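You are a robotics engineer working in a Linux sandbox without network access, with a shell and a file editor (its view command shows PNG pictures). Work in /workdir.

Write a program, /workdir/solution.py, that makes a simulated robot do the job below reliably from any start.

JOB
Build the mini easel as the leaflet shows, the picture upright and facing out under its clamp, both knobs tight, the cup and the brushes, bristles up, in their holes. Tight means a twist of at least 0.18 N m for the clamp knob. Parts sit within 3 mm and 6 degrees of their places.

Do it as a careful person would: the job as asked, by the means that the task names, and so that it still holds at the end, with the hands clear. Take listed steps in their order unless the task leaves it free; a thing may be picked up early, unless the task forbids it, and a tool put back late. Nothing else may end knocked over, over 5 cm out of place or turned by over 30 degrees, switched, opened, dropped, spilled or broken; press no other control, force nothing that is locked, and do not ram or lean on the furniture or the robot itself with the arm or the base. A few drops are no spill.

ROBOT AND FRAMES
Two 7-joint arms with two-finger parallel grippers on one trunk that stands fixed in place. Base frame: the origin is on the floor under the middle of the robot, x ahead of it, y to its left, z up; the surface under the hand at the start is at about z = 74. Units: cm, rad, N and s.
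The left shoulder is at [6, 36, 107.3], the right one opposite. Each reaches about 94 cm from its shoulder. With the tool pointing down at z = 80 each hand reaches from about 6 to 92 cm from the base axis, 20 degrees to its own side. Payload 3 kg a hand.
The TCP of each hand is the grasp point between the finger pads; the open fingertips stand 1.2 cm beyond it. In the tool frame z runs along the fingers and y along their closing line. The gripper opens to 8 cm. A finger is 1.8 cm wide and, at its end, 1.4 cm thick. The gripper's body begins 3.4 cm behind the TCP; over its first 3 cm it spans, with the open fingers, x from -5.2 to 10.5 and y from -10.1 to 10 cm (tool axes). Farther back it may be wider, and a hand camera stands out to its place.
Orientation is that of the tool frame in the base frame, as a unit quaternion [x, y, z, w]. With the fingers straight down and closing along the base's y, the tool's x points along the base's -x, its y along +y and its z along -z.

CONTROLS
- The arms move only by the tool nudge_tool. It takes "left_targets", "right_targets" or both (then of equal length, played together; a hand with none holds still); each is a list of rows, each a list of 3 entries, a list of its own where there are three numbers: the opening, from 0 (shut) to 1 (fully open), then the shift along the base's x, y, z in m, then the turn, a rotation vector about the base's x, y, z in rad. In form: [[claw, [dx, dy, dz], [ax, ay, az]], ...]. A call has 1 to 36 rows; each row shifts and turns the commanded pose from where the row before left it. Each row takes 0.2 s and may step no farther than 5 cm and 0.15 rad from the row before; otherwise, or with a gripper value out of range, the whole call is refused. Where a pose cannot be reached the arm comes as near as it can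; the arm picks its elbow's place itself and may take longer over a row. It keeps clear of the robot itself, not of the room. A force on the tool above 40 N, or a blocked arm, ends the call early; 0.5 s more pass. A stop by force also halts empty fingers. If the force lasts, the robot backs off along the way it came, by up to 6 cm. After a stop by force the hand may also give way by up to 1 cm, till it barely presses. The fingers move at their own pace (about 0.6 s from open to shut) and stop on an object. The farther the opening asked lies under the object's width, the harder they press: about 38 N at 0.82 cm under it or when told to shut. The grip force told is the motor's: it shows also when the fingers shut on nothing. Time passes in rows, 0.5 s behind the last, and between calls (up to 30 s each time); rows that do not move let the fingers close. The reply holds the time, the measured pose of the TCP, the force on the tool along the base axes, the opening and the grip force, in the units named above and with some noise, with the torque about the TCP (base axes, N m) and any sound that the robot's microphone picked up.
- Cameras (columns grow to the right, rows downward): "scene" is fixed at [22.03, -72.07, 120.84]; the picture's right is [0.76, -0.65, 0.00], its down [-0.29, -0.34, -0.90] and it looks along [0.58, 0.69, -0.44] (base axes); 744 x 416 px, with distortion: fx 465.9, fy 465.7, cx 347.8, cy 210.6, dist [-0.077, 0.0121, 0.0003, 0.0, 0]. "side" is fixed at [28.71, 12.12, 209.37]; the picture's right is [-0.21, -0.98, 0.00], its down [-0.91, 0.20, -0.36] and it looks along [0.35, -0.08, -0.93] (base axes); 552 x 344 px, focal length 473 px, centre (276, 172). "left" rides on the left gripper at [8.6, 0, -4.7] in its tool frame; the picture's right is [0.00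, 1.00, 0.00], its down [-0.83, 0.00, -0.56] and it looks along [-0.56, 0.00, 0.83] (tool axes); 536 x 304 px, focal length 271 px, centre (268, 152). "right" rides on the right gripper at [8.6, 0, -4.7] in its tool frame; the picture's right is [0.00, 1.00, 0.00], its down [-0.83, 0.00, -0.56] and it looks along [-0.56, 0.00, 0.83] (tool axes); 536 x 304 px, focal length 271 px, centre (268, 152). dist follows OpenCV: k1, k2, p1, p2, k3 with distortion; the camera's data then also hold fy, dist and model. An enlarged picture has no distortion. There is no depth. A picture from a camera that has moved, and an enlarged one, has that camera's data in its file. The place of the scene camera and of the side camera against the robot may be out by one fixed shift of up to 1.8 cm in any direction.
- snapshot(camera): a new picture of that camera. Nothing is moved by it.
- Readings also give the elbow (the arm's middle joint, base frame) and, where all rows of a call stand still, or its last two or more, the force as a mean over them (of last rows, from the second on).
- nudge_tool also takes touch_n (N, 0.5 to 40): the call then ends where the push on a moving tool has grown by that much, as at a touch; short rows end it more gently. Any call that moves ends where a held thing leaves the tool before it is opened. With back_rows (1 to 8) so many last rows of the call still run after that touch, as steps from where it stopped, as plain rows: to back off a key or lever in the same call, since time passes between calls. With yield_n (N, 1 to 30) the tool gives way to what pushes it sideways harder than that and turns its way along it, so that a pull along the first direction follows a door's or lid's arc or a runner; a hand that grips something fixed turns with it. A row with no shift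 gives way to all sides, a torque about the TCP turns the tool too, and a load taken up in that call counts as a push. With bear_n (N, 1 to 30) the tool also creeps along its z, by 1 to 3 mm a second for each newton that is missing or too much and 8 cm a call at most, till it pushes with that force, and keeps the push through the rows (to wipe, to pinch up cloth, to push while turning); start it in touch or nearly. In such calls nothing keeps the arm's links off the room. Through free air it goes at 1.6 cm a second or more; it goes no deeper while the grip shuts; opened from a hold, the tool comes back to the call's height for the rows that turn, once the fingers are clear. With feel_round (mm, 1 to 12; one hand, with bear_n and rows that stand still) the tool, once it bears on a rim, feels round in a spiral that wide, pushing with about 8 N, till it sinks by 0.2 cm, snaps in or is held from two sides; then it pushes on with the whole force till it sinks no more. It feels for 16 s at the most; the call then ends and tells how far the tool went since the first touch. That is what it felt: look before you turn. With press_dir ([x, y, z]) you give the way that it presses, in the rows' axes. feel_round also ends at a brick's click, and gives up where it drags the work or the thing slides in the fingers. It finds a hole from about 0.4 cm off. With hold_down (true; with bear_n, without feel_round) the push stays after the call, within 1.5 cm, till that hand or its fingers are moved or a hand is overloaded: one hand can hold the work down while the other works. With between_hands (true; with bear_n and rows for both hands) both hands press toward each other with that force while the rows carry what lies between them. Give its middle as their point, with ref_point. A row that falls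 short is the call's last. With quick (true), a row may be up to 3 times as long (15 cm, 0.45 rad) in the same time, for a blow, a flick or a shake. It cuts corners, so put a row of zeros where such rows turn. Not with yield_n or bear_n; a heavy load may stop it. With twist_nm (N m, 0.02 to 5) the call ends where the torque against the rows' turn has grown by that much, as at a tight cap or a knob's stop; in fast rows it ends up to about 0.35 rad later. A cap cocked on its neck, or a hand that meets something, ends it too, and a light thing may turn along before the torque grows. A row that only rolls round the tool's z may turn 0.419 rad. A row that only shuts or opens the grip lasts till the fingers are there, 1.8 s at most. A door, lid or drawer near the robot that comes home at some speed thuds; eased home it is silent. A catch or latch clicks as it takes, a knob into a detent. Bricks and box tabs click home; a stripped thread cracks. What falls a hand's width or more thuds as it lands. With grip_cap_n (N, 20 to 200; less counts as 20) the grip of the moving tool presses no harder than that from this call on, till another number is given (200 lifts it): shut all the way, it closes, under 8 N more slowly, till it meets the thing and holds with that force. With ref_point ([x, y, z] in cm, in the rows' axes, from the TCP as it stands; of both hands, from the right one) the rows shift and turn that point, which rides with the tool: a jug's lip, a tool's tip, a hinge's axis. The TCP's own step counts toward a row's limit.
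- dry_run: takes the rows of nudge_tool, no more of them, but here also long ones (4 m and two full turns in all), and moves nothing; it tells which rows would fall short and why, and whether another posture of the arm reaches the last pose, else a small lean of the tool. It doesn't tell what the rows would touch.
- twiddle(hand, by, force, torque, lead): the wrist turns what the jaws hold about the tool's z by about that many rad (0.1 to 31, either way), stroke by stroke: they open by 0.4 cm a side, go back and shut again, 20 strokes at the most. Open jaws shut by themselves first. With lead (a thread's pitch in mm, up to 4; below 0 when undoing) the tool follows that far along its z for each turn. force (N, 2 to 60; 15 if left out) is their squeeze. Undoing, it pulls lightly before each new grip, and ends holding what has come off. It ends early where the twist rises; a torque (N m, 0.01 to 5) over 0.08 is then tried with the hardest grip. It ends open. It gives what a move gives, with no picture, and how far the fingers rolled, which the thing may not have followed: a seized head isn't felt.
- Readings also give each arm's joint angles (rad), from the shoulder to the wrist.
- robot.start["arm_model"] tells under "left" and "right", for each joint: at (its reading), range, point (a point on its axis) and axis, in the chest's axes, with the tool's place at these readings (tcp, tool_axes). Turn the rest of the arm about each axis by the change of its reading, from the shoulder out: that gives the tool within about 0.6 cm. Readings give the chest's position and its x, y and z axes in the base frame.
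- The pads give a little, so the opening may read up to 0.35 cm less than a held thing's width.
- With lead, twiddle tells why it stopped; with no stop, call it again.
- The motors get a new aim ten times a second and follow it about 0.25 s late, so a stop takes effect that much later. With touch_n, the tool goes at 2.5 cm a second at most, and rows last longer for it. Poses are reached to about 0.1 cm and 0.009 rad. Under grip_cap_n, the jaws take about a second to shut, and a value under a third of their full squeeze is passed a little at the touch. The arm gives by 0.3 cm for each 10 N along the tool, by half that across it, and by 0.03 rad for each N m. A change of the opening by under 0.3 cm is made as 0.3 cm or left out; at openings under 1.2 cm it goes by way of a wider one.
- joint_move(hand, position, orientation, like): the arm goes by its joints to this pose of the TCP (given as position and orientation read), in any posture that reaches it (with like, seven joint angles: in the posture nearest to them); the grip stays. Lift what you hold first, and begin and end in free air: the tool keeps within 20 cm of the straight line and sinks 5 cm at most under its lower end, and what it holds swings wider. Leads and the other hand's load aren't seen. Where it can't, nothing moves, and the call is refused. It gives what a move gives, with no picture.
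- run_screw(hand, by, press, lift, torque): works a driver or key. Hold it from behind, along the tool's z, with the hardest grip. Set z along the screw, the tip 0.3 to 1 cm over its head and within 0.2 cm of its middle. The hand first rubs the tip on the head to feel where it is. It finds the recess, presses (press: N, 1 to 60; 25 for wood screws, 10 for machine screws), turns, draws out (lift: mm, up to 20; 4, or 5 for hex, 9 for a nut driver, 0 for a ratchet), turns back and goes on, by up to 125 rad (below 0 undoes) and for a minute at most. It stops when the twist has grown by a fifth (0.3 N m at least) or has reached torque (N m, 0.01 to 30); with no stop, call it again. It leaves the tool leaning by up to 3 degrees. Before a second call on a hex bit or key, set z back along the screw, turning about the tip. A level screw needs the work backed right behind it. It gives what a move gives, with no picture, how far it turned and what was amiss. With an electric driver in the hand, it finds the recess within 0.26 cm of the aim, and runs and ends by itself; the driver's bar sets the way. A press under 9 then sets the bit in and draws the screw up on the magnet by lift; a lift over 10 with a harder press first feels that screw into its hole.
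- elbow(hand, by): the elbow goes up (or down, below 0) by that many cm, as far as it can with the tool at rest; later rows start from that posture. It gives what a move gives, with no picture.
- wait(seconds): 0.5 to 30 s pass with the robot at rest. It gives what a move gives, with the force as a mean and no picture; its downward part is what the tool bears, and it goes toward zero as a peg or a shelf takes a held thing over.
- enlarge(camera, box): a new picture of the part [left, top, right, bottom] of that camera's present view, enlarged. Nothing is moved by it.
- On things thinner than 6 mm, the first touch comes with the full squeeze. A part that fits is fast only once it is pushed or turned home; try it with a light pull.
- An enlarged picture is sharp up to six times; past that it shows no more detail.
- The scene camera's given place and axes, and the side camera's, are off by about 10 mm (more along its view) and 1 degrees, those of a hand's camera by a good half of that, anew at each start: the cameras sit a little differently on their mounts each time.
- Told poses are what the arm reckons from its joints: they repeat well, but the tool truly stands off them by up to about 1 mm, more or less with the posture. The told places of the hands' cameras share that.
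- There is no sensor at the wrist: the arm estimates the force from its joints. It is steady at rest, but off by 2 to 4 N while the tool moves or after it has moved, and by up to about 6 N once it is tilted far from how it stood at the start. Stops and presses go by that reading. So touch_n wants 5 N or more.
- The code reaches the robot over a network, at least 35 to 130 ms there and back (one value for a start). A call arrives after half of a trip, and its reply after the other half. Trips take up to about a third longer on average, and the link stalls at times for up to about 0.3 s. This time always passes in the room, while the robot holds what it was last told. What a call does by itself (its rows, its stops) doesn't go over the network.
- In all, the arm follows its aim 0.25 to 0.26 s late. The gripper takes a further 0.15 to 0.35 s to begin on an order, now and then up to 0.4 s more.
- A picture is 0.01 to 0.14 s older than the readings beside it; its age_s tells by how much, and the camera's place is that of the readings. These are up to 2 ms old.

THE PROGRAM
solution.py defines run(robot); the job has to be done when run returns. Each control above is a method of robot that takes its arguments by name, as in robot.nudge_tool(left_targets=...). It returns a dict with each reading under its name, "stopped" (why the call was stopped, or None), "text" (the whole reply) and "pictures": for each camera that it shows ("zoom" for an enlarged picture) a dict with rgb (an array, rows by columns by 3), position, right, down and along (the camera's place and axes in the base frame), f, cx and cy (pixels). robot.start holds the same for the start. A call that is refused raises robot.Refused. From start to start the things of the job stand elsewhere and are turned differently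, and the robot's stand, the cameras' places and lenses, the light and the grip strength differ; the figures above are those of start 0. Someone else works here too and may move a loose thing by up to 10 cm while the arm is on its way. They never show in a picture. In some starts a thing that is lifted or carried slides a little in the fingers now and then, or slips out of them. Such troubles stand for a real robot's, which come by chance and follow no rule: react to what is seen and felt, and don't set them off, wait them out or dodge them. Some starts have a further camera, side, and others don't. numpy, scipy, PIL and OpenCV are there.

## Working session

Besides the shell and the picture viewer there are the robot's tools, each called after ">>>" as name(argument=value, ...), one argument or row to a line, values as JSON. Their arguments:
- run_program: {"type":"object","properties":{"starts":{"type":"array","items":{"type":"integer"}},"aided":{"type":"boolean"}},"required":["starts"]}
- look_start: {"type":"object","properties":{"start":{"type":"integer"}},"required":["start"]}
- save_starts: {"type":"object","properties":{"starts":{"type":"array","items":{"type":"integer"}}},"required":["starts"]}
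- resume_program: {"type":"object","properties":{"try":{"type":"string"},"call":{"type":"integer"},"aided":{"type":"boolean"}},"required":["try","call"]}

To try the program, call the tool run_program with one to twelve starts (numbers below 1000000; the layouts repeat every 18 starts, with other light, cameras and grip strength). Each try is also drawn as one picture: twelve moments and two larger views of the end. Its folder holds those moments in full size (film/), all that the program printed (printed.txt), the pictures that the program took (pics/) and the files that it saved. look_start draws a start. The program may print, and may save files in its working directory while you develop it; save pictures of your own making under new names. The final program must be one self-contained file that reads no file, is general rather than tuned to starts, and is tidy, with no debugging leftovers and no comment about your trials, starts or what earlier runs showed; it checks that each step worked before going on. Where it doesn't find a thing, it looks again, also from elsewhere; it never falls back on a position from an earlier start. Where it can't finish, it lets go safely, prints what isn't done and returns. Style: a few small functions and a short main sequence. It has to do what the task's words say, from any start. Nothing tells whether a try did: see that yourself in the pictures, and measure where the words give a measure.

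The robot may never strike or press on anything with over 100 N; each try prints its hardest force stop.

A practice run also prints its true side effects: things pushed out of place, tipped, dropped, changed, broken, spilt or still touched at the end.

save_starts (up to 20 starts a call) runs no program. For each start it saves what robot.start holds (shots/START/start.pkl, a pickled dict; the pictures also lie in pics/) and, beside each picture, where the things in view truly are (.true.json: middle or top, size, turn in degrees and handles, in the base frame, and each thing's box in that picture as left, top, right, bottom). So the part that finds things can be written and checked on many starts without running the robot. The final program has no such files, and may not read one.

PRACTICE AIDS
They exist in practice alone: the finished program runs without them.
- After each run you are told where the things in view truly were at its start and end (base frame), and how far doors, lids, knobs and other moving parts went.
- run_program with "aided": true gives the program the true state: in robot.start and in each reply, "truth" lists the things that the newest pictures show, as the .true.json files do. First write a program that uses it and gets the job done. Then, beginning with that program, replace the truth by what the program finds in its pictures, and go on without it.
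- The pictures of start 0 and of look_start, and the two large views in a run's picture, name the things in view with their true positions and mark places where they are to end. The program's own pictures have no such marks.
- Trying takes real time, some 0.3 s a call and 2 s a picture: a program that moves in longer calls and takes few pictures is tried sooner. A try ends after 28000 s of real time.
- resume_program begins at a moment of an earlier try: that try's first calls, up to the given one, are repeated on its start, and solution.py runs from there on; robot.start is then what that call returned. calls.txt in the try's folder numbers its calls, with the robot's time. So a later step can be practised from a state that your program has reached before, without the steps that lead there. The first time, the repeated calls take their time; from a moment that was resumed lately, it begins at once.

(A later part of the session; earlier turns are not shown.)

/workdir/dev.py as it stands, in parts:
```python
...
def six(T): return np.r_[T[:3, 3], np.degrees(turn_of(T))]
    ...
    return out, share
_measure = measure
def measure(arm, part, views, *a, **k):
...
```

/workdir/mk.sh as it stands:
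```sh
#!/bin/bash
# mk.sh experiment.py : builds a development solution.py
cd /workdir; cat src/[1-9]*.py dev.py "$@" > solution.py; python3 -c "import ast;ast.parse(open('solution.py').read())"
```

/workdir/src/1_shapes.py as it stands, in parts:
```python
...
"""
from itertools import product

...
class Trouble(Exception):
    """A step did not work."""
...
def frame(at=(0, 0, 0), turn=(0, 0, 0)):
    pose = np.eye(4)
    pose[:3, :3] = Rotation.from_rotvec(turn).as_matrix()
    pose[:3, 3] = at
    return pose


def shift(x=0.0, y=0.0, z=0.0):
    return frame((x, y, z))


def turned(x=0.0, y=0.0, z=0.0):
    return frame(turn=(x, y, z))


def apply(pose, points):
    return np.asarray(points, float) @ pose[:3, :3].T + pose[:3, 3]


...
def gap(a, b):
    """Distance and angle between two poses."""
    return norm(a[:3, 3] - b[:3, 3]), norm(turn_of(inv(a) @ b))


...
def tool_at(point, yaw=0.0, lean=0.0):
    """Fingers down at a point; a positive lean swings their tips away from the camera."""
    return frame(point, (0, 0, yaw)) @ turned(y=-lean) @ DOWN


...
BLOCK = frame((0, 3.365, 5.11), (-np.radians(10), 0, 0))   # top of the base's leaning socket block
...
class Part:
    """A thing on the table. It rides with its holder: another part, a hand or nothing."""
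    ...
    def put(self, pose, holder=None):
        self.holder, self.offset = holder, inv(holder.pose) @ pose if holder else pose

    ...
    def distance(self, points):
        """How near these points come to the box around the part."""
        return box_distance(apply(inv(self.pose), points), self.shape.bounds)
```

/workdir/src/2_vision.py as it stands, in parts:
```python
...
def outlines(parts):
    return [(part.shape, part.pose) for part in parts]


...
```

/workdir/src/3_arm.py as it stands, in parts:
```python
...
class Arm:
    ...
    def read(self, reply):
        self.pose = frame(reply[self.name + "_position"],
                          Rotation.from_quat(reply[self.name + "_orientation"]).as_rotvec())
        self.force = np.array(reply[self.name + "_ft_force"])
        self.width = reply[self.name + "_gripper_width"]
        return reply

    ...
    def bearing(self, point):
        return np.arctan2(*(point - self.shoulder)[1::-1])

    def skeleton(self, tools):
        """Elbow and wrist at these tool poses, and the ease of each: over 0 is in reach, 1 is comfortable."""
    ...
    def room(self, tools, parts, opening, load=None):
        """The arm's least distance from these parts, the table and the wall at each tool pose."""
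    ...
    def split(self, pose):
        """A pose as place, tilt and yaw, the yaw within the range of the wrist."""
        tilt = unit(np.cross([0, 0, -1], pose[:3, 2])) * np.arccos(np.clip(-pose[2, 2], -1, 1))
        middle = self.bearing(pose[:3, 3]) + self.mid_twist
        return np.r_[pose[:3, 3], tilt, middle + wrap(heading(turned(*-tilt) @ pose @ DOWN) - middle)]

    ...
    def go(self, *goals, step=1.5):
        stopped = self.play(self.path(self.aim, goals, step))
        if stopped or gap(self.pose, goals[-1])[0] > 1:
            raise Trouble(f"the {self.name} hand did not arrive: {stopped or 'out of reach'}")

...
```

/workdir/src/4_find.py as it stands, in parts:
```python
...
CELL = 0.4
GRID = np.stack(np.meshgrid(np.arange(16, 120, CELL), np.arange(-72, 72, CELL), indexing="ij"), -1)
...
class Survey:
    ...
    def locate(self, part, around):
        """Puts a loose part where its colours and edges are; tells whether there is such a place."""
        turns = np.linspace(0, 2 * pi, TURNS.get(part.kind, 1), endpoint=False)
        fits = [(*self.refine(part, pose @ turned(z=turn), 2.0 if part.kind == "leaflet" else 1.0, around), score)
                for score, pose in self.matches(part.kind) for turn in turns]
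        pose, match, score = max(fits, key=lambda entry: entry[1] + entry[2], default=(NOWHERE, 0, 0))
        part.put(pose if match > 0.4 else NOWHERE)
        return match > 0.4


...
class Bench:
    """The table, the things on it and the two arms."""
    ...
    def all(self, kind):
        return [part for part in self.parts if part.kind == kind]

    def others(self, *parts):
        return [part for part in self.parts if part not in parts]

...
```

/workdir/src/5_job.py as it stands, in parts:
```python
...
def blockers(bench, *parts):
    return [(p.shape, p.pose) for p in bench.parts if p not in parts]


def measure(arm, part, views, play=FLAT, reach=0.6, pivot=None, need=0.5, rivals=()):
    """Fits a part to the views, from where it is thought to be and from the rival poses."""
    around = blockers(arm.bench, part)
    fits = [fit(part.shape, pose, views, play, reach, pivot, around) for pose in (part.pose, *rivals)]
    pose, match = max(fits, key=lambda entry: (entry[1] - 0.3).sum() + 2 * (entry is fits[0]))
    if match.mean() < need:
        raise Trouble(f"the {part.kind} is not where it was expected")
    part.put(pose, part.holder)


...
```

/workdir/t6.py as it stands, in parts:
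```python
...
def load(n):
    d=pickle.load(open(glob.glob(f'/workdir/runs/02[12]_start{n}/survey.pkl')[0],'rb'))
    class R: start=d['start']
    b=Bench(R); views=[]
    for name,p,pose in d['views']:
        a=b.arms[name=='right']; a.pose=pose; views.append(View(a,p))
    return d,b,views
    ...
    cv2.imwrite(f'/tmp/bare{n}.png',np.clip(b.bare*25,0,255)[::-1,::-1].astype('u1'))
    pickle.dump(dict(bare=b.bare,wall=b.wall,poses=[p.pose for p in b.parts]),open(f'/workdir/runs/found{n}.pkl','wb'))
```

```bash
cd /workdir; sed -i 's/2.0 if part.kind == "leaflet" else 1.0/3.0 if part.kind == "leaflet" else 1.0/' src/4_find.py
cat > src/5_plan.py <<'E'


# ---------------------------------------------------------------- planning

Hold = namedtuple("Hold", "point width symmetry leans lift entry release")
# point: the TCP's place in the part; symmetry: how many ways round it fits; leans: of the tool, to seat it;
# lift: the rise that frees it; entry and release: heights over its seat where it goes in and is let go.
HOLDS = dict(
    base=Hold(BLOCK @ shift(z=-1.5), 3.4, 1, (0, 0.3, -0.3, 0.6, -0.6), 4, 0, 0),
    post=Hold(shift(z=19.55), 1.6, 4, (0, 0.25), 5, 3.6, 0),
    spacer=Hold(shift(z=1.45), 3.0, 4, (0,), 4, 19.1, 14.7),
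    ledge=Hold(shift(z=1.35), 5.2, 1, (0,), 4, 16.9, 12.0),
    canvas=Hold(shift(z=10.0), 1.6, 1, (0,), 4, 0.8, 0),
    clamp=Hold(shift(z=1.45), 5.1, 1, (0,), 4, 4.8, 0),
    rail=Hold(shift(z=1.35), 2.4, 2, (0,), 4, 2.0, 0),
    knob=Hold(shift(z=1.5), 2.66, 10, (0,), 4, 0.8, 0),
    cup=Hold(shift(z=4.0), 4.0, 12, (0, 0.3), 4, 2.05, 0),
    brush=Hold(shift(z=10.5), 1.0, 12, (0, 0.3), 5, 2.05, 0))
TABLE_LEANS = 0, 0.3, -0.3, 0.6, -0.6
Plan = namedtuple("Plan", "merit arm grasp start goal")


def opening_for(part):
    return HOLDS[part.kind].width + (3.2 if part.kind == "base" else 2.0)


def grasp_for(part, flip, lean):
    hold = HOLDS[part.kind]
    return hold.point @ shift(z=0.3 * (lean not in hold.leans)) @ tool_at((0, 0, 0), flip, lean)


def grips(bench, part, pose, around, leans):
    """For each arm and grasp that can serve this pose: how well, and at which of the poses that look alike."""
    symmetry, found = HOLDS[part.kind].symmetry, {}
    twins = [pose @ turned(z=angle) for angle in np.linspace(0, 2 * pi, symmetry, endpoint=False)]
    for arm, flip, lean in product(bench.arms, (0, pi)[:1 + symmetry % 2], leans):
        grasp = grasp_for(part, flip, lean)
        tools = np.array([twin @ shift(z=up) @ grasp for twin in twins for up in (0, 3, 7)])
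        merit = np.minimum(arm.skeleton(tools)[2], 1)
        if merit.max() > 0.1:
            merit = np.minimum(merit, arm.room(tools, around, opening_for(part)) / 2).reshape(-1, 3).min(1)
            twist = np.array([abs(arm.split(tool)[6] - arm.bearing(pose[:3, 3])) for tool in tools[::3]])
            best = np.argmax(merit - 0.04 * twist)
            if merit[best] > 0.1:
                found[arm, flip, lean] = merit[best], twins[best]
    return found


def best_plan(part, starts, goals):
    """The best way to carry a part in one grip, or None."""
    plans = [Plan(min(a, goals[key][0]) + 0.1 * (a + goals[key][0]) - 0.5 * abs(key[2]), key[0],
                  grasp_for(part, *key[1:]), start, goals[key][1]) for key, (a, start) in starts.items() if key in goals]
    return max(plans, key=lambda plan: plan.merit, default=None)


def built(site, parts):
    return [Part(part.kind, site @ part.seat) for part in parts]


def seating(bench, part, site):
    """Gives a function that plans the way from a pose to the part's seat, among the things there at its turn."""
    turn, hold = bench.job.index(part), HOLDS[part.kind]
    easel = built(site, bench.job[:turn])
    around = easel + bench.job[turn + 1:] + bench.fixtures
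    goals = grips(bench, part, site @ part.seat @ shift(z=hold.release), around, hold.leans)

    def plan_from(pose):
        in_the_way = turn and easel[0].distance(apply(pose, part.shape.skin)) < 1.5
        return None if in_the_way else best_plan(part, grips(bench, part, pose, around, hold.leans), goals)

    return plan_from


def bare_under(bench, points):
    """The least distance of these points from the table's edge and from unknown things."""
    cells = np.clip(((points[:, :2] - GRID[0, 0]) / CELL).astype(int), 0, np.subtract(bench.bare.shape, 1))
    return bench.bare[cells[:, 0], cells[:, 1]].min()


def choose_site(bench):
    """A pose for the base, facing the robot, that both hands reach well and that needs few parts moved."""
    def cost(site):
        skin = apply(site, bench.base.shape.skin)
        if bare_under(bench, skin) < 1 or min(thing.distance(skin) for thing in bench.fixtures) < 4:
            return np.inf
        plans = [(part, seating(bench, part, site)(part.pose)) for part in bench.job]
        return (sum(0.7 * (1 - min(plan.merit, 1)) if plan else 20 if part.holder else 1.5 for part, plan in plans)
                + 0.02 * gap(site, bench.base.pose)[0])

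    return min((frame((x, y, bench.table), (0, 0, -pi / 2)) for x in range(46, 63, 4) for y in range(-8, 9, 4)), key=cost)


def side_trip(bench, part, site):
    """A plan to set a part down at a free spot from where it can go straight to its seat, or None."""
    starts = grips(bench, part, part.pose, bench.others(part), TABLE_LEANS)
    around = bench.others(part) + built(site, bench.job[:bench.job.index(part)])
    onward, symmetry = seating(bench, part, site), HOLDS[part.kind].symmetry
    spots = []
    for x, y, yaw in product(range(30, 80, 4), range(-52, 53, 4), np.arange(0, 2 * pi / symmetry, pi / 4)) if starts else ():
        spot = frame((x, y, bench.table), (0, 0, yaw))
        skin = apply(spot, part.shape.skin[::2])
        if bare_under(bench, skin) > 2 and (clear := min(thing.distance(skin) for thing in around)) > 2.5:
            spots.append((0.1 * gap(spot, part.pose)[0] - min(clear, 10) + bench.dice.random(), spot))
    for _, spot in sorted(spots, key=lambda entry: entry[0])[:300]:
        if (then := onward(spot)) and then.merit > 0.45:
            plan = best_plan(part, starts, grips(bench, part, spot, around, {lean for *_, lean in starts}))
            if plan and plan.merit > 0.6 * best_plan(part, starts, starts).merit - 0.1:
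                return plan
    return None


def next_move(bench, part, site):
    """What to set aside so that the part can go to its seat: itself, or else a neighbour that blocks the hand."""
    loose = [other for other in bench.job[1:] if other.holder is None and other is not part]
    near = sorted(loose, key=lambda other: other.distance(part.skin))[:2]
    for mover in [part] * (part.holder is None) + near:
        if plan := side_trip(bench, mover, site):
            return mover, plan
    raise Trouble(f"no hand can get at the {part.kind}")
E
rm src/5_job.py; sed -i 's/^from itertools import product/from collections import namedtuple\nfrom itertools import product/' src/1_shapes.py
python3 - <<'E'
s=open('/workdir/dev.py').read()
s=s.replace("_measure = measure","_measure = globals().get('measure')").replace("blockers(arm.bench, part)","outlines(arm.bench.others(part))")
open('/workdir/dev.py','w').write(s)
E
./mk.sh x0.py; cat > t8.py <<'E'
__name__='x'; exec(open('t6.py').read())
def found(n):
    d,b,views=load(n); f=pickle.load(open(f'/workdir/runs/found{n}.pkl','rb')); b.bare,b.wall=f['bare'],f['wall']
    for p,pose in zip(b.parts,f['poses']):
        if p.holder is None: p.put(pose)
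    for k in ('spacer','knob'):
        a,c=b.all(k)
        if a.pose[1,3]<c.pose[1,3]: a.offset,c.offset=c.offset,a.offset
    return b
def ready(b,part,site,out):
    for _ in range(4):
        if plan:=seating(b,part,site)(part.pose): return plan
        mover,plan=next_move(b,part,site); out.append('%s>(%.0f,%.0f)%s'%(mover.kind,*plan.goal[:2,3],'' if mover is part else '*')); mover.put(plan.goal)
    raise Trouble('loop '+part.kind)
for n in map(int,sys.argv[1:]):
    b=found(n); t0=time.time(); site=choose_site(b); t1=time.time(); out=[]
    try:
        for p in b.job[1:]:
            if p.holder is None: ready(b,p,site,out)
        out.append('|')
        for p in b.job:
            plan=ready(b,p,site,out); out.append('%s%s%.1f'%(p.kind[:2],plan.arm.name[0].upper(),plan.merit)); p.put(site@p.seat,b.base if p is not b.base else None)
    except Trouble as t: out.append('FAIL '+str(t))
    print(n,'%.0f/%.0fs'%(t1-t0,time.time()-t1),site[:2,3],' '.join(out))
E
python3 t8.py 18 19 20 21 22 23 24 25 26 > /tmp/a & python3 t8.py 27 28 29 30 31 32 33 34 35 >/tmp/b; wait; cat /tmp/a /tmp/b
```

```text
18 10/19s [58.  4.] cup>(74,-40)* knob>(58,40)* ledge>(70,52)* knob>(58,-16)* FAIL loop spacer
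19 15/2s [62.  0.] cup>(66,-48) | baL1.2 poL0.9 poL1.1 spL0.4 spR0.4 leL0.6 caR0.4 clR0.5 raL0.3 knL0.7 knR0.7 cuR0.5 brL1.0 brL0.4
20 9/6s [46.  8.] ledge>(34,48) knob>(78,28) | baL1.2 poL1.1 poL1.2 spL0.4 spL0.4 leL0.5 caR0.4 clL0.5 raL1.0 knL0.7 knR0.7 cuR0.5 brL0.9 brL0.3
21 10/2s [58. -8.] knob>(38,-12) | baL1.2 poL0.5 poL1.2 spR0.4 spR0.3 leL0.6 caR0.4 clR0.5 raR0.7 knR0.7 knR0.7 cuR0.5 brL1.0 brR0.4
22 13/5s [58. -4.] ledge>(46,44) knob>(50,-44) | baR0.9 poL1.1 poL1.2 spL0.2 spR0.4 leL0.6 caR0.4 clR0.5 raR0.9 knR0.7 knR0.7 cuR0.5 brL1.2 brR0.4
23 10/5s [50.  0.] rail>(46,-32)* knob>(58,-36)* cup>(66,-48)* rail>(46,-36)* FAIL loop clamp
24 13/14s [58.  8.] cup>(42,28)* cup>(42,28)* cup>(42,28)* cup>(42,28)* FAIL loop spacer
25 13/3s [58.  0.] knob>(46,-40) cup>(62,-52) | baR1.2 poL1.1 poL1.1 spL0.4 spL0.4 leL0.6 caR0.4 clR0.5 raL1.0 knL0.7 knR0.7 cuR0.5 brL0.9 brL0.3
26 18/1s [62. -4.] | baL1.2 poL0.3 poL1.1 spL0.4 spR0.4 leR0.6 caR0.4 clR0.5 raR0.8 knL0.4 knR0.7 cuL0.5 brL1.0 brL0.4
27 11/20s [62.  4.] clamp>(54,-24)* rail>(46,-12)* rail>(46,-12)* rail>(46,-12)* FAIL loop knob
28 14/6s [58.  8.] FAIL no hand can get at the spacer
29 15/19s [62.  4.] rail>(42,-24)* rail>(42,-28)* rail>(42,-32)* rail>(42,-32)* FAIL loop clamp
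30 5/1s [54.  4.] | baL1.2 poL1.1 poL1.2 spR0.4 spL0.4 leL0.6 caR0.4 clL0.5 raR0.8 knL0.7 knR0.7 cuL0.5 brL0.8 brL0.3
31 12/2s [54.  4.] cup>(62,-44) | baL0.9 poL1.1 poL1.2 spL0.4 spL0.4 leL0.6 caR0.4 clR0.5 raR1.0 knL0.7 knL0.7 cuR0.5 brL0.9 brL0.3
32 7/8s [58. -4.] ledge>(66,52) rail>(58,-36)* rail>(58,-36)* rail>(58,-36)* rail>(58,-40)* FAIL loop clamp
33 12/18s [58.  4.] knob>(38,12)* knob>(38,12)* knob>(38,12)* knob>(38,12)* FAIL loop spacer
34 10/1s [58.  8.] | baL1.2 poL1.1 poL1.2 spL0.4 spR0.4 leL0.6 caR0.4 clR0.5 raL1.0 knL0.7 knL0.7 cuR0.5 brL0.9 brL0.4
35 15/8s [58.  8.] ledge>(42,44) clamp>(46,-44) | baL1.2 poL1.1 poL1.2 spL0.3 spR0.4 leL0.6 caR0.4 clR0.5 raL1.0 knL0.7 knL0.7 cuL0.5 brL1.2 brL0.4
```

```bash
cd /workdir; python3 - <<'E'
s=open('src/5_plan.py').read()
s=s.replace('''            merit = np.minimum(merit, arm.room(tools, around, opening_for(part)) / 2).reshape(-1, 3).min(1)
''','''            room = arm.room(tools, around, opening_for(part))
            merit = np.minimum(merit, np.interp(room, (0.2, 0.7, 2.5), (0, 0.6, 1))).reshape(-1, 3).min(1)
''')
old=s[s.index("def next_move"):]
new='''def blocker(bench, part):
    """The loose neighbour that keeps the hand from a part, if there is one."""
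    loose = [other for other in bench.job[1:] if other.holder is None and other is not part]
    ways = grips(bench, part, part.pose, bench.others(part, *loose), HOLDS[part.kind].leans)
    plan = best_plan(part, ways, ways)
    rooms = {other: plan.arm.room([plan.start @ plan.grasp], [other], opening_for(part))[0] for other in loose if plan}
    return min((other for other in rooms if rooms[other] < 0.5), key=rooms.get, default=None)


def next_move(bench, part, site):
    """What to set aside, and how, so that a part can go to its seat: a neighbour in the way, or the part itself."""
    for mover in (blocker(bench, part), part):
        if mover and mover.holder is None and (plan := side_trip(bench, mover, site)):
            return mover, plan
    return None
'''
s=s.replace(old,new).replace("then.merit > 0.45","then.merit > 0.55")
s=s.replace('''        return (sum(0.7 * (1 - min(plan.merit, 1)) if plan else 20 if part.holder else 1.5 for part, plan in plans)
                + 0.02 * gap(site, bench.base.pose)[0])
''','''        return (sum(0.7 * (1 - plan.merit) if plan else 1.5 if movable[part] else 20 for part, plan in plans)
                + 0.02 * gap(site, bench.base.pose)[0])
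''').replace('''    def cost(site):''','''    fixed = [part for part in bench.parts if part.holder] + bench.fixtures
    movable = {part: part not in fixed and grips(bench, part, part.pose, fixed, TABLE_LEANS) for part in bench.job}

    def cost(site):''')
open('src/5_plan.py','w').write(s)
s=open('t8.py').read()
s=s.replace("mover,plan=next_move(b,part,site); out","m=next_move(b,part,site)\n        if not m: out.append('none:'+part.kind); return None\n        mover,plan=m; out").replace("plan=ready(b,p,site,out); out","plan=ready(b,p,site,out)\n            if not plan: raise Trouble(p.kind)\n            out")
open('t8.py','w').write(s)
E
./mk.sh x0.py; python3 t8.py 18 19 20 21 22 23 24 25 26 > /tmp/a & python3 t8.py 27 28 29 30 31 32 33 34 35 >/tmp/b; wait; cat /tmp/a /tmp/b
```

```text
18 11/3s [54.  4.] spacer>(54,44) knob>(66,48) | baL0.6 poL1.1 poL1.2 spL0.5 spL0.6 leL0.8 caR0.5 clR0.3 raR1.0 knL0.9 knR0.6 cuR0.8 brL0.9 brL0.3
19 16/2s [62.  0.] cup>(66,-48) | baL1.2 poL0.9 poL1.1 spL0.5 spR0.5 leL0.8 caR0.5 clR0.8 raL0.3 knL0.8 knR0.8 cuR0.8 brL1.0 brL0.5
20 10/4s [46.  8.] cup>(38,52)* knob>(78,16) | baL1.2 poL1.1 poL1.2 spL0.5 spL0.5 leL0.3 caR0.5 clL0.8 raL1.0 knL0.9 knR0.9 cuL0.7 brL0.9 brL0.4
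21 11/2s [58. -8.] knob>(38,-12) | baL1.2 poL0.5 poL1.2 spR0.6 spR0.5 leL0.6 caR0.5 clR0.8 raR0.7 knR0.9 knR0.8 cuR0.8 brL1.0 brR0.6
22 14/6s [58. -4.] cup>(62,48)* ledge>(46,48) knob>(50,-44) | baR0.9 poL1.1 poL1.2 spL0.6 spR0.6 leL0.8 caR0.5 clR0.8 raR0.9 knL0.8 knR0.9 cuL0.8 brL1.1 brR0.7
23 10/4s [50.  8.] spacer>(66,-36) cup>(46,52)* knob>(50,-44) | baL1.2 poL1.1 poL1.2 spL0.5 spR0.6 leL0.8 caR0.5 clR0.7 raL1.0 knL0.8 knR0.9 cuL0.8 brL0.9 brL0.4
24 12/3s [58.  8.] spacer>(42,28) cup>(58,-36) | baL1.2 poL1.1 poL1.2 spL0.5 spR0.6 leL0.8 caR0.5 clL0.8 raL1.0 knL0.8 knL0.9 cuR0.8 brL0.9 brL0.5
25 15/4s [58.  0.] cup>(46,-44)* knob>(58,-52) | baR1.2 poL1.1 poL1.1 spL0.6 spL0.5 leL0.8 caR0.5 clR0.8 raL1.0 knL0.9 knR0.9 cuR0.8 brL0.9 brL0.3
26 18/1s [62. -4.] | baL1.2 poL0.3 poL1.1 spL0.5 spR0.6 leR0.6 caR0.5 clR0.5 raR0.8 knL0.4 knR0.9 cuL0.8 brL1.0 brL0.4
27 12/8s [62.  4.] clamp>(54,-24)* none:knob | baL1.2 poL0.7 poL1.1 spL0.6 spR0.6 leL0.8 caR0.5 clL0.6 raL0.8 knL0.9 none:knob FAIL knob
28 14/5s [62.  0.] none:ledge cup>(46,-32)* none:rail knob>(62,-24) | none:base FAIL base
29 16/1s [62.  4.] none:clamp | baL1.2 poL1.1 poL1.2 spL0.5 spR0.6 leL0.8 caR0.5 none:clamp FAIL clamp
30 6/1s [54.  4.] | baL1.2 poL1.1 poL1.2 spR0.6 spL0.5 leL0.8 caR0.5 clL0.8 raR0.8 knL0.9 knR0.8 cuL0.8 brL0.9 brL0.4
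31 12/2s [54.  4.] cup>(62,-44) | baL0.9 poL1.1 poL1.2 spL0.5 spL0.6 leL0.8 caR0.5 clR0.8 raR1.0 knL0.9 knL0.9 cuR0.8 brL0.9 brL0.4
32 7/8s [58. -4.] ledge>(66,52) none:clamp knob>(50,-24) cup>(58,28) | baR-0.1 poL1.1 poL1.2 spL0.5 spR0.6 leL0.8 caR0.5 clamp>(78,-44) clR0.7 raR1.0 knL0.9 knR0.9 cuL0.8 brL1.0 brL0.4
33 12/2s [58.  4.] spacer>(54,52) | baL1.0 poL1.1 poL1.2 spL0.6 spL0.5 leL0.4 caR0.5 clR0.7 raL1.0 knL0.9 knR0.8 cuL0.8 brL0.9 brL0.4
34 10/1s [58.  4.] | baL1.2 poL1.1 poL1.2 spL0.5 spR0.6 leL0.8 caR0.5 clR0.8 raL1.0 knL0.9 knR0.9 cuR0.8 brL0.9 brL0.4
35 16/9s [58.  8.] ledge>(42,44) clamp>(46,-44) | baL1.2 poL1.1 poL1.2 spL0.4 spR0.6 leL0.8 caR0.5 clR0.6 raL1.0 knL0.9 knL0.9 cuR0.8 brL1.1 brR0.6
```

```bash
cd /workdir; python3 - <<'E'
s=open('src/5_plan.py').read()
old=s[s.index("def built("):s.index("def bare_under")]
new='''class Seating:
    """The ways to seat a part on a base at some site, among the things that are there at its turn."""

    def __init__(self, bench, part, site):
        turn, hold = bench.job.index(part), HOLDS[part.kind]
        self.bench, self.part, self.easel = bench, part, [Part(p.kind, site @ p.seat) for p in bench.job[:turn]]
        self.around = self.easel + bench.job[turn + 1:] + bench.fixtures
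        self.goals = grips(bench, part, site @ part.seat @ shift(z=hold.release), self.around, hold.leans)
        self.merit = max((merit for merit, _ in self.goals.values()), default=-20)

    def plan(self, pose):
        if self.easel and self.easel[0].distance(apply(pose, self.part.shape.skin)) < 1.5:
            return None
        starts = grips(self.bench, self.part, pose, self.around, HOLDS[self.part.kind].leans)
        return best_plan(self.part, starts, self.goals)


'''
s=s.replace(old,new)
old=s[s.index("        plans = [(part, seating("):s.index("    return min((frame((x, y, bench.table)")]
new='''        total = 0.02 * gap(site, bench.base.pose)[0]
        for part in bench.job:
            seating = Seating(bench, part, site)
            plan = seating.plan(part.pose)
            total += 1 / (0.2 + max(plan.merit, 0)) if plan else 3 - seating.merit if movable[part] else 20
        return total

'''
s=s.replace(old,new)
s=s.replace('''    around = bench.others(part) + built(site, bench.job[:bench.job.index(part)])
    onward, symmetry = seating(bench, part, site), HOLDS[part.kind].symmetry
    spots = []
''','''    seating, symmetry = Seating(bench, part, site), HOLDS[part.kind].symmetry
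    around, spots = bench.others(part) + seating.easel, []
''').replace("if (then := onward(spot)) and then.merit > 0.55:","if (onward := seating.plan(spot)) and onward.merit > 0.8 * seating.merit:")
open('src/5_plan.py','w').write(s)
s=open('t8.py').read()
s=s.replace("seating(b,part,site)(part.pose)","Seating(b,part,site).plan(part.pose)")
open('t8.py','w').write(s)
E
./mk.sh x0.py; python3 t8.py 18 19 20 21 22 23 24 25 26 > /tmp/a & python3 t8.py 27 28 29 30 31 32 33 34 35 >/tmp/b; wait; cat /tmp/a /tmp/b
```

```text
18 11/3s [58.  4.] spacer>(50,44) knob>(66,48) | baL0.6 poL1.1 poL1.2 spL0.5 spL0.5 leL0.8 caR0.5 clR0.3 raR0.7 knL0.9 knR0.6 cuL0.8 brL0.9 brL0.4
19 16/2s [62.  0.] cup>(66,-48) | baL1.2 poL0.9 poL1.1 spL0.5 spR0.5 leL0.8 caR0.5 clR0.8 raL0.3 knL0.8 knR0.8 cuR0.8 brL1.0 brL0.5
20 10/4s [46.  8.] cup>(38,52)* knob>(78,16) | baL1.2 poL1.1 poL1.2 spL0.5 spL0.5 leL0.3 caR0.5 clL0.8 raL1.0 knL0.9 knR0.9 cuL0.7 brL0.9 brL0.4
21 11/2s [58. -8.] knob>(38,-12) | baL1.2 poL0.5 poL1.2 spR0.6 spR0.5 leL0.6 caR0.5 clR0.8 raR0.7 knR0.9 knR0.8 cuR0.8 brL1.0 brR0.6
22 13/6s [58. -4.] cup>(62,48)* ledge>(46,48) knob>(50,-44) | baR0.9 poL1.1 poL1.2 spL0.6 spR0.6 leL0.8 caR0.5 clR0.8 raR0.9 knL0.8 knR0.9 cuL0.8 brL1.1 brR0.7
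23 10/4s [54.  8.] spacer>(46,52) cup>(66,-36)* knob>(54,-44) | baL1.2 poL1.1 poL1.2 spL0.5 spL0.5 leL0.8 caR0.5 clL0.7 raL1.0 knL0.8 knR0.9 cuR0.8 brL0.9 brL0.4
24 12/3s [58.  8.] spacer>(42,28) cup>(58,-36) | baL1.2 poL1.1 poL1.2 spL0.5 spR0.6 leL0.8 caR0.5 clL0.8 raL1.0 knL0.8 knL0.9 cuR0.8 brL0.9 brL0.5
25 15/3s [58.  0.] cup>(46,-44)* knob>(58,-52) | baR1.2 poL1.1 poL1.1 spL0.6 spL0.5 leL0.8 caR0.5 clR0.8 raL1.0 knL0.9 knR0.9 cuR0.8 brL0.9 brL0.3
26 18/2s [58. -4.] spacer>(50,-52) | baL1.2 poL1.1 poL1.2 spL0.5 spR0.5 leR0.6 caR0.5 clR0.5 raR0.8 knL0.9 knR0.9 cuL0.8 brL1.0 brL0.3
27 12/6s [62.  4.] clamp>(54,-24)* knob>(58,-40) | baL1.2 poL0.7 poL1.1 spL0.6 spR0.6 leL0.8 caR0.5 clL0.6 raL0.8 knL0.9 knR0.4 cuL0.8 brL0.9 brL0.6
28 14/4s [62.  0.] none:ledge cup>(46,-32)* rail>(50,-20) knob>(74,-48) | none:base FAIL base
29 16/1s [62.  4.] none:clamp | baL1.2 poL1.1 poL1.2 spL0.5 spR0.6 leL0.8 caR0.5 none:clamp FAIL clamp
30 6/1s [54.  4.] | baL1.2 poL1.1 poL1.2 spR0.6 spL0.5 leL0.8 caR0.5 clL0.8 raR0.8 knL0.9 knR0.8 cuL0.8 brL0.9 brL0.4
31 12/2s [54.  4.] cup>(62,-44) | baL0.9 poL1.1 poL1.2 spL0.5 spL0.6 leL0.8 caR0.5 clR0.8 raR1.0 knL0.9 knL0.9 cuR0.8 brL0.9 brL0.4
32 7/8s [58. -4.] ledge>(66,52) none:clamp knob>(50,-24) cup>(58,28) | baR-0.1 poL1.1 poL1.2 spL0.5 spR0.6 leL0.8 caR0.5 clamp>(78,-44) clR0.7 raR1.0 knL0.9 knR0.9 cuL0.8 brL1.0 brL0.4
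33 13/2s [58.  4.] spacer>(34,12) | baL1.0 poL1.1 poL1.2 spL0.5 spL0.5 leL0.4 caR0.5 clR0.7 raL1.0 knL0.9 knR0.8 cuL0.8 brL0.9 brL0.4
34 11/1s [58.  8.] | baL1.2 poL1.1 poL1.2 spL0.5 spR0.6 leL0.8 caR0.5 clR0.6 raL1.0 knL0.9 knL0.9 cuR0.8 brL0.9 brL0.5
35 16/6s [58. -4.] clamp>(50,-44) cup>(42,36) | baL1.2 poL1.1 poL1.2 spR0.6 spR0.6 leL0.8 caR0.5 clR0.8 raR0.9 knL0.9 knR0.7 cuL0.7 brL1.1 brR0.7
```

```bash
cd /workdir; cat > t9.py <<'E'
import sys; sys.argv=sys.argv[:1]; exec(open('t8.py').read())
def why(b,part,pose,around,leans=(0,)):
    for arm in b.arms:
        for flip in (0,pi):
          for lean in leans:
            t=np.array([pose@grasp_for(part,flip,lean)]); e=arm.skeleton(t)[2][0]
            print('  ',part.kind,arm.name,int(flip),lean,'ease %.2f'%e,sorted([(round(float(arm.room(t,[o],opening_for(part))[0]),1),o.kind) for o in around])[:2] if e>0 else '')
for n,k,site in ((28,'ledge',(62,0)),(29,'clamp',(62,4)),(32,'clamp',(58,-4))):
    b=found(n); p=b.all(k)[0]; site=frame((*site,74),(0,0,-pi/2)); S=Seating(b,p,site); print(n,six(p.pose),{(a.name,int(f)):round(float(v[0]),2) for (a,f,l),v in S.goals.items()})
    why(b,p,p.pose,S.around); print(' now'); why(b,p,p.pose,b.others(p))
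E
python3 t9.py
```

```text
28 [  63.94    4.45   74.      0.     -0.   -100.26] {('left', 0): 0.65, ('right', 3): 0.65}
   ledge left 0 0 ease 1.24 [(-2.0, 'post'), (0.0, 'base')]
   ledge left 3 0 ease -0.15 
   ledge right 0 0 ease -1.08 
   ledge right 3 0 ease 1.35 [(-2.0, 'post'), (0.0, 'base')]
 now
   ledge left 0 0 ease 1.24 [(0.0, 'base'), (3.1, 'brush')]
   ledge left 3 0 ease -0.15 
   ledge right 0 0 ease -1.08 
   ledge right 3 0 ease 1.35 [(0.0, 'base'), (3.1, 'brush')]
29 [ 57.54 -24.06  74.     0.     0.   -87.42] {('left', 0): 0.61, ('right', 3): 0.19}
   clamp left 0 0 ease -0.05 
   clamp left 3 0 ease -0.84 
   clamp right 0 0 ease 0.12 [(0.0, 'stand'), (3.2, 'base')]
   clamp right 3 0 ease 0.98 [(0.0, 'stand'), (3.2, 'base')]
 now
   clamp left 0 0 ease -0.05 
   clamp left 3 0 ease -0.84 
   clamp right 0 0 ease 0.12 [(0.0, 'canvas'), (0.0, 'stand')]
   clamp right 3 0 ease 0.98 [(0.0, 'canvas'), (0.0, 'stand')]
32 [ 72.45 -24.48  74.    -0.    -0.   -89.08] {('left', 0): 0.61, ('right', 3): 0.61}
   clamp left 0 0 ease -2.70 
   clamp left 3 0 ease -2.70 
   clamp right 0 0 ease 0.18 [(0.0, 'stand'), (1.4, 'rail')]
   clamp right 3 0 ease 1.27 [(0.0, 'stand'), (1.4, 'rail')]
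 now
   clamp left 0 0 ease -2.70 
   clamp left 3 0 ease -2.70 
   clamp right 0 0 ease 0.18 [(0.0, 'canvas'), (0.0, 'stand')]
   clamp right 3 0 ease 1.27 [(0.0, 'canvas'), (0.0, 'stand')]
```

```bash
cd /workdir; python3 - <<'E'
s=open('src/5_plan.py').read()
s=s.replace('''TABLE_LEANS = 0, 0.3, -0.3, 0.6, -0.6
''','')
old=s[s.index("def opening_for"):s.index("class Seating")]
new='''def opening_for(part):
    return HOLDS[part.kind].width + 1.1


def grasps(part, aside=False):
    """Tool poses in the part's frame, each with its cost. There are more for only setting it aside."""
    hold = HOLDS[part.kind]
    leans = (0, 0.3, -0.3, 0.6, -0.6) if aside else hold.leans
    slides = (0, -5, 5) if aside and part.kind in ("ledge", "clamp", "rail") else (0,)
    return [(hold.point @ tool_at((slide, 0, 0.3 * (lean not in hold.leans)), flip, lean), 0.5 * abs(lean) + 0.05 * abs(slide))
            for flip, lean, slide in product((0, pi)[:1 + hold.symmetry % 2], leans, slides)]


def grips(bench, part, pose, around, aside=False):
    """For each arm and grasp that can serve a pose: how well, and at which of the poses that look alike."""
    twins = [pose @ turned(z=angle) for angle in np.linspace(0, 2 * pi, HOLDS[part.kind].symmetry, endpoint=False)]
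    found = {}
    for arm, (number, (grasp, cost)) in product(bench.arms, enumerate(grasps(part, aside))):
        tools = np.array([twin @ shift(z=up) @ grasp for twin in twins for up in (0, 3, 7)])
        merit = np.minimum(arm.skeleton(tools)[2], 1)
        if merit.max() > 0.1:
            room = arm.room(tools, around, opening_for(part))
            merit = np.minimum(merit, np.interp(room, (0.2, 0.7, 2.5), (0, 0.6, 1))).reshape(-1, 3).min(1)
            twist = np.array([abs(arm.split(tool)[6] - arm.bearing(pose[:3, 3])) for tool in tools[::3]])
            best = np.argmax(merit - 0.04 * twist)
            if merit[best] > 0.1:
                found[arm, number] = Plan(merit[best] * (1 - cost), arm, grasp, twins[best], twins[best])
    return found


def best_plan(starts, goals):
    """The best way to carry a part in one grip, or None."""
    pairs = [(starts[key], goals[key]) for key in starts if key in goals]
    plans = [a._replace(merit=2 / (1 / a.merit + 1 / b.merit), goal=b.goal) for a, b in pairs]
    return max(plans, key=lambda plan: plan.merit, default=None)


'''
s=s.replace(old,new)
s=s.replace("self.around, hold.leans)","self.around)").replace("max((merit for merit, _ in self.goals.values()), default=-20)","max((goal.merit for goal in self.goals.values()), default=-20)")
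s=s.replace('''        starts = grips(self.bench, self.part, pose, self.around, HOLDS[self.part.kind].leans)
        return best_plan(self.part, starts, self.goals)''','''        return best_plan(grips(self.bench, self.part, pose, self.around), self.goals)''')
s=s.replace('''    fixed = [part for part in bench.parts if part.holder] + bench.fixtures
    movable = {part: part not in fixed and grips(bench, part, part.pose, fixed, TABLE_LEANS) for part in bench.job}
''','''    loose = [part for part in bench.job[1:] if part.holder is None]
    movable = [part for part in loose if grips(bench, part, part.pose, bench.others(*loose), aside=True)] + [bench.base]
''').replace("1 / (0.2 + max(plan.merit, 0)) if plan else 3 - seating.merit if movable[part] else 20","0.7 / plan.merit if plan else 3 - seating.merit if part in movable else 20")
s=s.replace("bench.others(part), TABLE_LEANS)","bench.others(part), aside=True)")
s=s.replace('''            plan = best_plan(part, starts, grips(bench, part, spot, around, {lean for *_, lean in starts}))
            if plan and plan.merit > 0.6 * best_plan(part, starts, starts).merit - 0.1:''','''            plan = best_plan(starts, grips(bench, part, spot, around, aside=True))
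            if plan and plan.merit > 0.7 * best_plan(starts, starts).merit:''')
s=s.replace("bench.others(part, *loose), HOLDS[part.kind].leans)","bench.others(part, *loose))").replace("best_plan(part, ways, ways)","best_plan(ways, ways)").replace("onward.merit > 0.8 * seating.merit","onward.merit > 0.9 * seating.merit")
open('src/5_plan.py','w').write(s)
E
./mk.sh x0.py; python3 t8.py 18 19 20 21 22 23 24 25 26 > /tmp/a & python3 t8.py 27 28 29 30 31 32 33 34 35 >/tmp/b; wait; cat /tmp/a /tmp/b
```

```text
18 11/3s [58.  4.] spacer>(50,44) knob>(66,48) | baL0.6 poL0.9 poL1.0 spL0.5 spL0.6 leL0.7 caR0.6 clR0.6 raR0.7 knL0.8 knR0.5 cuL0.8 brL0.8 brL0.5
19 15/2s [62.  0.] cup>(66,-48) | baL1.0 poL0.8 poL0.9 spL0.6 spR0.5 leL0.8 caR0.6 clR0.7 raL0.3 knL0.7 knR0.8 cuR0.8 brL0.8 brL0.5
20 10/4s [46.  8.] cup>(38,52)* knob>(78,16) | baL1.0 poL0.9 poL1.0 spL0.6 spL0.6 leL0.4 caR0.6 clL0.8 raL0.9 knL0.7 knR0.7 cuL0.7 brL0.9 brL0.4
21 11/2s [58. -8.] knob>(38,-12) | baL1.0 poL0.5 poL1.0 spR0.6 spR0.5 leL0.6 caR0.6 clR0.7 raR0.7 knL0.7 knR0.7 cuR0.8 brL0.9 brR0.6
22 13/6s [58. -4.] cup>(62,48)* ledge>(46,48) knob>(50,-44) | baR0.7 poL0.9 poL1.0 spL0.6 spR0.6 leL0.7 caR0.6 clR0.7 raR0.8 knR0.8 knR0.7 cuL0.8 brL0.9 brR0.7
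23 11/4s [54.  8.] spacer>(46,52) cup>(66,-36)* knob>(54,-44) | baL1.0 poL0.9 poL1.0 spL0.5 spL0.5 leL0.8 caR0.6 clL0.7 raL0.9 knL0.7 knR0.7 cuR0.8 brL0.9 brL0.4
24 12/3s [58.  8.] spacer>(42,28) cup>(58,-36) | baL1.0 poL0.9 poL1.0 spL0.5 spR0.6 leL0.7 caR0.6 clL0.7 raL0.9 knL0.6 knL0.8 cuR0.8 brL0.9 brL0.6
25 14/3s [58.  0.] cup>(46,-44)* knob>(58,-52) | baR1.0 poL0.9 poL0.9 spL0.6 spL0.5 leL0.7 caR0.6 clR0.8 raL0.9 knL0.7 knR0.8 cuR0.7 brL0.8 brL0.4
26 19/1s [62. -4.] | baL1.0 poL0.4 poL0.9 spL0.6 spR0.6 leR0.6 caR0.6 clR0.5 raR0.7 knL0.4 knR0.7 cuL0.8 brL0.8 brL0.5
27 12/2s [62.  4.] knob>(46,-40) | baL1.0 poL0.7 poL0.9 spL0.6 spR0.6 leL0.7 caR0.6 clL0.8 raL0.8 knL0.7 knR0.4 cuL0.8 brL0.8 brL0.6
28 14/7s [62.  0.] ledge>(66,40) cup>(46,-32)* rail>(50,-20) knob>(74,-44) | none:base FAIL base
29 16/6s [62.  4.] none:clamp | baL1.0 poL0.9 poL1.0 spL0.5 spR0.6 leL0.7 caR0.6 clamp>(54,-24) clL0.6 raL0.8 knL0.7 knR0.4 cuR0.8 brL0.9 brL0.6
30 5/1s [54.  4.] | baL1.0 poL0.9 poL1.0 spR0.6 spL0.6 leL0.7 caR0.6 clL0.8 raR0.7 knL0.7 knR0.6 cuL0.8 brL0.8 brL0.4
31 12/2s [58.  4.] cup>(62,-44) | baL0.8 poL0.9 poL1.0 spL0.5 spL0.6 leL0.8 caR0.6 clR0.7 raR0.7 knL0.8 knL0.8 cuR0.8 brL0.9 brL0.5
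32 8/8s [58. -4.] ledge>(66,52) clamp>(74,-44) knob>(50,-28) cup>(58,28) | baR0.1 poL0.9 poL1.0 spL0.5 spR0.6 leL0.8 caR0.4 clR0.8 raR0.9 knL0.8 knR0.7 cuL0.8 brL0.9 brL0.4
33 13/2s [58.  4.] spacer>(34,12) | baL0.8 poL0.9 poL1.0 spL0.5 spL0.5 leL0.4 caR0.6 clR0.6 raL0.9 knL0.7 knR0.7 cuL0.8 brL0.8 brL0.5
34 10/1s [58.  8.] | baL1.0 poL0.9 poL1.0 spL0.6 spR0.6 leL0.7 caR0.6 clR0.6 raL0.9 knL0.7 knL0.8 cuR0.8 brL0.8 brL0.6
35 16/7s [58. -4.] clamp>(42,-40) cup>(78,28) | baL1.0 poL0.9 poL1.0 spR0.6 spR0.6 leL0.7 caR0.6 clR0.6 raR0.8 knL0.7 knR0.6 cuL0.8 brL0.9 brR0.7
```

```bash
cd /workdir; cat > t9.py <<'E'
import sys; sys.argv=sys.argv[:1]; exec(open('t8.py').read())
def why(b,part,pose,around):
    for arm in b.arms:
        for g,c in grasps(part):
            t=np.array([pose@g]); e=arm.skeleton(t)[2][0]
            if e>-0.5: print('  ',part.kind,arm.name,t[0][:3,2],t[0][:3,0],'ease %.2f'%e,sorted([(round(float(arm.room(t,[o],opening_for(part))[0]),1),o.kind) for o in around])[:2] if e>0 else '')
for n,site in ((28,(62,0)),(32,(58,-4))):
    b=found(n); p=b.base; site=frame((*site,74),(0,0,-pi/2)); S=Seating(b,p,site); print(n,six(p.pose))
    fx=[q for q in b.parts if q.holder]+b.fixtures
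    why(b,p,p.pose,fx); print(' site'); why(b,p,site,fx)
E
python3 t9.py
```

```text
28 [ 79.6   -3.5   74.    -0.    -0.   179.55]
   base left [ 0.57  0.14 -0.81] [ 0.82 -0.1   0.56] ease 0.03 [(0.0, 'canvas'), (1.5, 'stand')]
   base left [ 0.57  0.14 -0.81] [-0.82  0.1  -0.56] ease 0.03 [(0.0, 'canvas'), (0.3, 'brush')]
   base right [ 0.    0.17 -0.98] [ 1.   -0.01  0.  ] ease 0.28 [(0.0, 'canvas'), (3.0, 'stand')]
   base right [ 0.3   0.16 -0.94] [ 0.95 -0.06  0.29] ease 1.07 [(0.0, 'canvas'), (2.2, 'stand')]
   base right [ 0.57  0.14 -0.81] [ 0.82 -0.1   0.56] ease 0.64 [(0.0, 'canvas'), (1.5, 'stand')]
   base right [ 0.    0.17 -0.98] [-1.    0.01 -0.  ] ease 0.28 [(0.0, 'canvas'), (3.0, 'stand')]
   base right [ 0.3   0.16 -0.94] [-0.95  0.06 -0.29] ease 1.07 [(0.0, 'canvas'), (2.2, 'stand')]
   base right [ 0.57  0.14 -0.81] [-0.82  0.1  -0.56] ease 0.64 [(0.0, 'canvas'), (0.3, 'brush')]
 site
   base left [-0.17 -0.   -0.98] [-0.  1.  0.] ease 1.52 [(4.8, 'brush'), (4.8, 'brush')]
   base left [-0.17 -0.3  -0.94] [-0.05  0.96 -0.29] ease 1.37 [(3.8, 'brush'), (3.8, 'brush')]
   base left [-0.17  0.3  -0.94] [0.05 0.96 0.29] ease 0.88 [(4.5, 'brush'), (4.5, 'brush')]
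   base left [-0.14 -0.56 -0.81] [-0.1   0.83 -0.56] ease 1.27 [(0.3, 'brush'), (0.3, 'brush')]
   base left [-0.14  0.56 -0.81] [0.1  0.83 0.56] ease -0.04 
   base left [-0.17 -0.   -0.98] [ 0. -1.  0.] ease -0.44 
   base left [-0.17 -0.3  -0.94] [ 0.05 -0.96  0.29] ease 0.16 [(4.5, 'brush'), (4.5, 'brush')]
   base left [-0.14 -0.56 -0.81] [ 0.1  -0.83  0.56] ease 0.85 [(3.5, 'brush'), (3.5, 'brush')]
   base right [-0.17 -0.   -0.98] [-0.  1.  0.] ease -0.44 
   base right [-0.17  0.3  -0.94] [0.05 0.96 0.29] ease 0.16 [(4.5, 'brush'), (4.5, 'brush')]
   base right [-0.14  0.56 -0.81] [0.1  0.83 0.56] ease 0.85 [(3.5, 'brush'), (3.5, 'brush')]
   base right [-0.17 -0.   -0.98] [ 0. -1.  0.] ease 1.52 [(4.8, 'brush'), (4.8, 'brush')]
   base right [-0.17  0.3  -0.94] [-0.05 -0.96 -0.29] ease 1.37 [(3.8, 'brush'), (3.8, 'brush')]
   base right [-0.17 -0.3  -0.94] [ 0.05 -0.96  0.29] ease 0.88 [(4.5, 'brush'), (4.5, 'brush')]
   base right [-0.14  0.56 -0.81] [-0.1  -0.83 -0.56] ease 1.27 [(0.3, 'brush'), (0.3, 'brush')]
   base right [-0.14 -0.56 -0.81] [ 0.1  -0.83  0.56] ease -0.03 
32 [  77.26    6.52   74.      0.      0.   -136.53]
   base left [ 0.1   0.32 -0.94] [0.73 0.62 0.29] ease -0.47 
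   base left [ 0.31  0.49 -0.81] [0.67 0.5  0.56] ease -0.14 
   base left [ 0.1   0.32 -0.94] [-0.73 -0.62 -0.29] ease -0.47 
   base left [ 0.31  0.49 -0.81] [-0.67 -0.5  -0.56] ease -0.14 
   base right [ 0.1   0.32 -0.94] [0.73 0.62 0.29] ease -0.42 
   base right [ 0.1   0.32 -0.94] [-0.73 -0.62 -0.29] ease -0.09 
   base right [ 0.31  0.49 -0.81] [-0.67 -0.5  -0.56] ease 0.49 [(0.3, 'brush'), (0.3, 'brush')]
 site
   base left [-0.17 -0.   -0.98] [-0.  1.  0.] ease 1.49 [(4.8, 'brush'), (4.8, 'brush')]
   base left [-0.17 -0.3  -0.94] [-0.05  0.96 -0.29] ease 1.32 [(3.8, 'brush'), (3.8, 'brush')]
   base left [-0.17  0.3  -0.94] [0.05 0.96 0.29] ease 1.10 [(4.5, 'brush'), (4.5, 'brush')]
   base left [-0.14 -0.56 -0.81] [-0.1   0.83 -0.56] ease 1.20 [(0.3, 'brush'), (0.3, 'brush')]
   base left [-0.14  0.56 -0.81] [0.1  0.83 0.56] ease 0.08 [(3.5, 'brush'), (3.5, 'brush')]
   base left [-0.17 -0.3  -0.94] [ 0.05 -0.96  0.29] ease 0.07 [(4.5, 'brush'), (4.5, 'brush')]
   base left [-0.14 -0.56 -0.81] [ 0.1  -0.83  0.56] ease 0.83 [(3.5, 'brush'), (3.5, 'brush')]
   base right [-0.17 -0.   -0.98] [-0.  1.  0.] ease -0.36 
   base right [-0.17  0.3  -0.94] [0.05 0.96 0.29] ease 0.35 [(4.5, 'brush'), (4.5, 'brush')]
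   base right [-0.14  0.56 -0.81] [0.1  0.83 0.56] ease 1.09 [(3.5, 'brush'), (3.5, 'brush')]
   base right [-0.17 -0.   -0.98] [ 0. -1.  0.] ease 1.43 [(4.8, 'brush'), (4.8, 'brush')]
   base right [-0.17  0.3  -0.94] [-0.05 -0.96 -0.29] ease 1.28 [(3.8, 'brush'), (3.8, 'brush')]
   base right [-0.17 -0.3  -0.94] [ 0.05 -0.96  0.29] ease 1.58 [(4.5, 'brush'), (4.5, 'brush')]
   base right [-0.14  0.56 -0.81] [-0.1  -0.83 -0.56] ease 1.20 [(0.3, 'brush'), (0.3, 'brush')]
   base right [-0.14 -0.56 -0.81] [ 0.1  -0.83  0.56] ease 1.33 [(3.5, 'brush'), (3.5, 'brush')]
```

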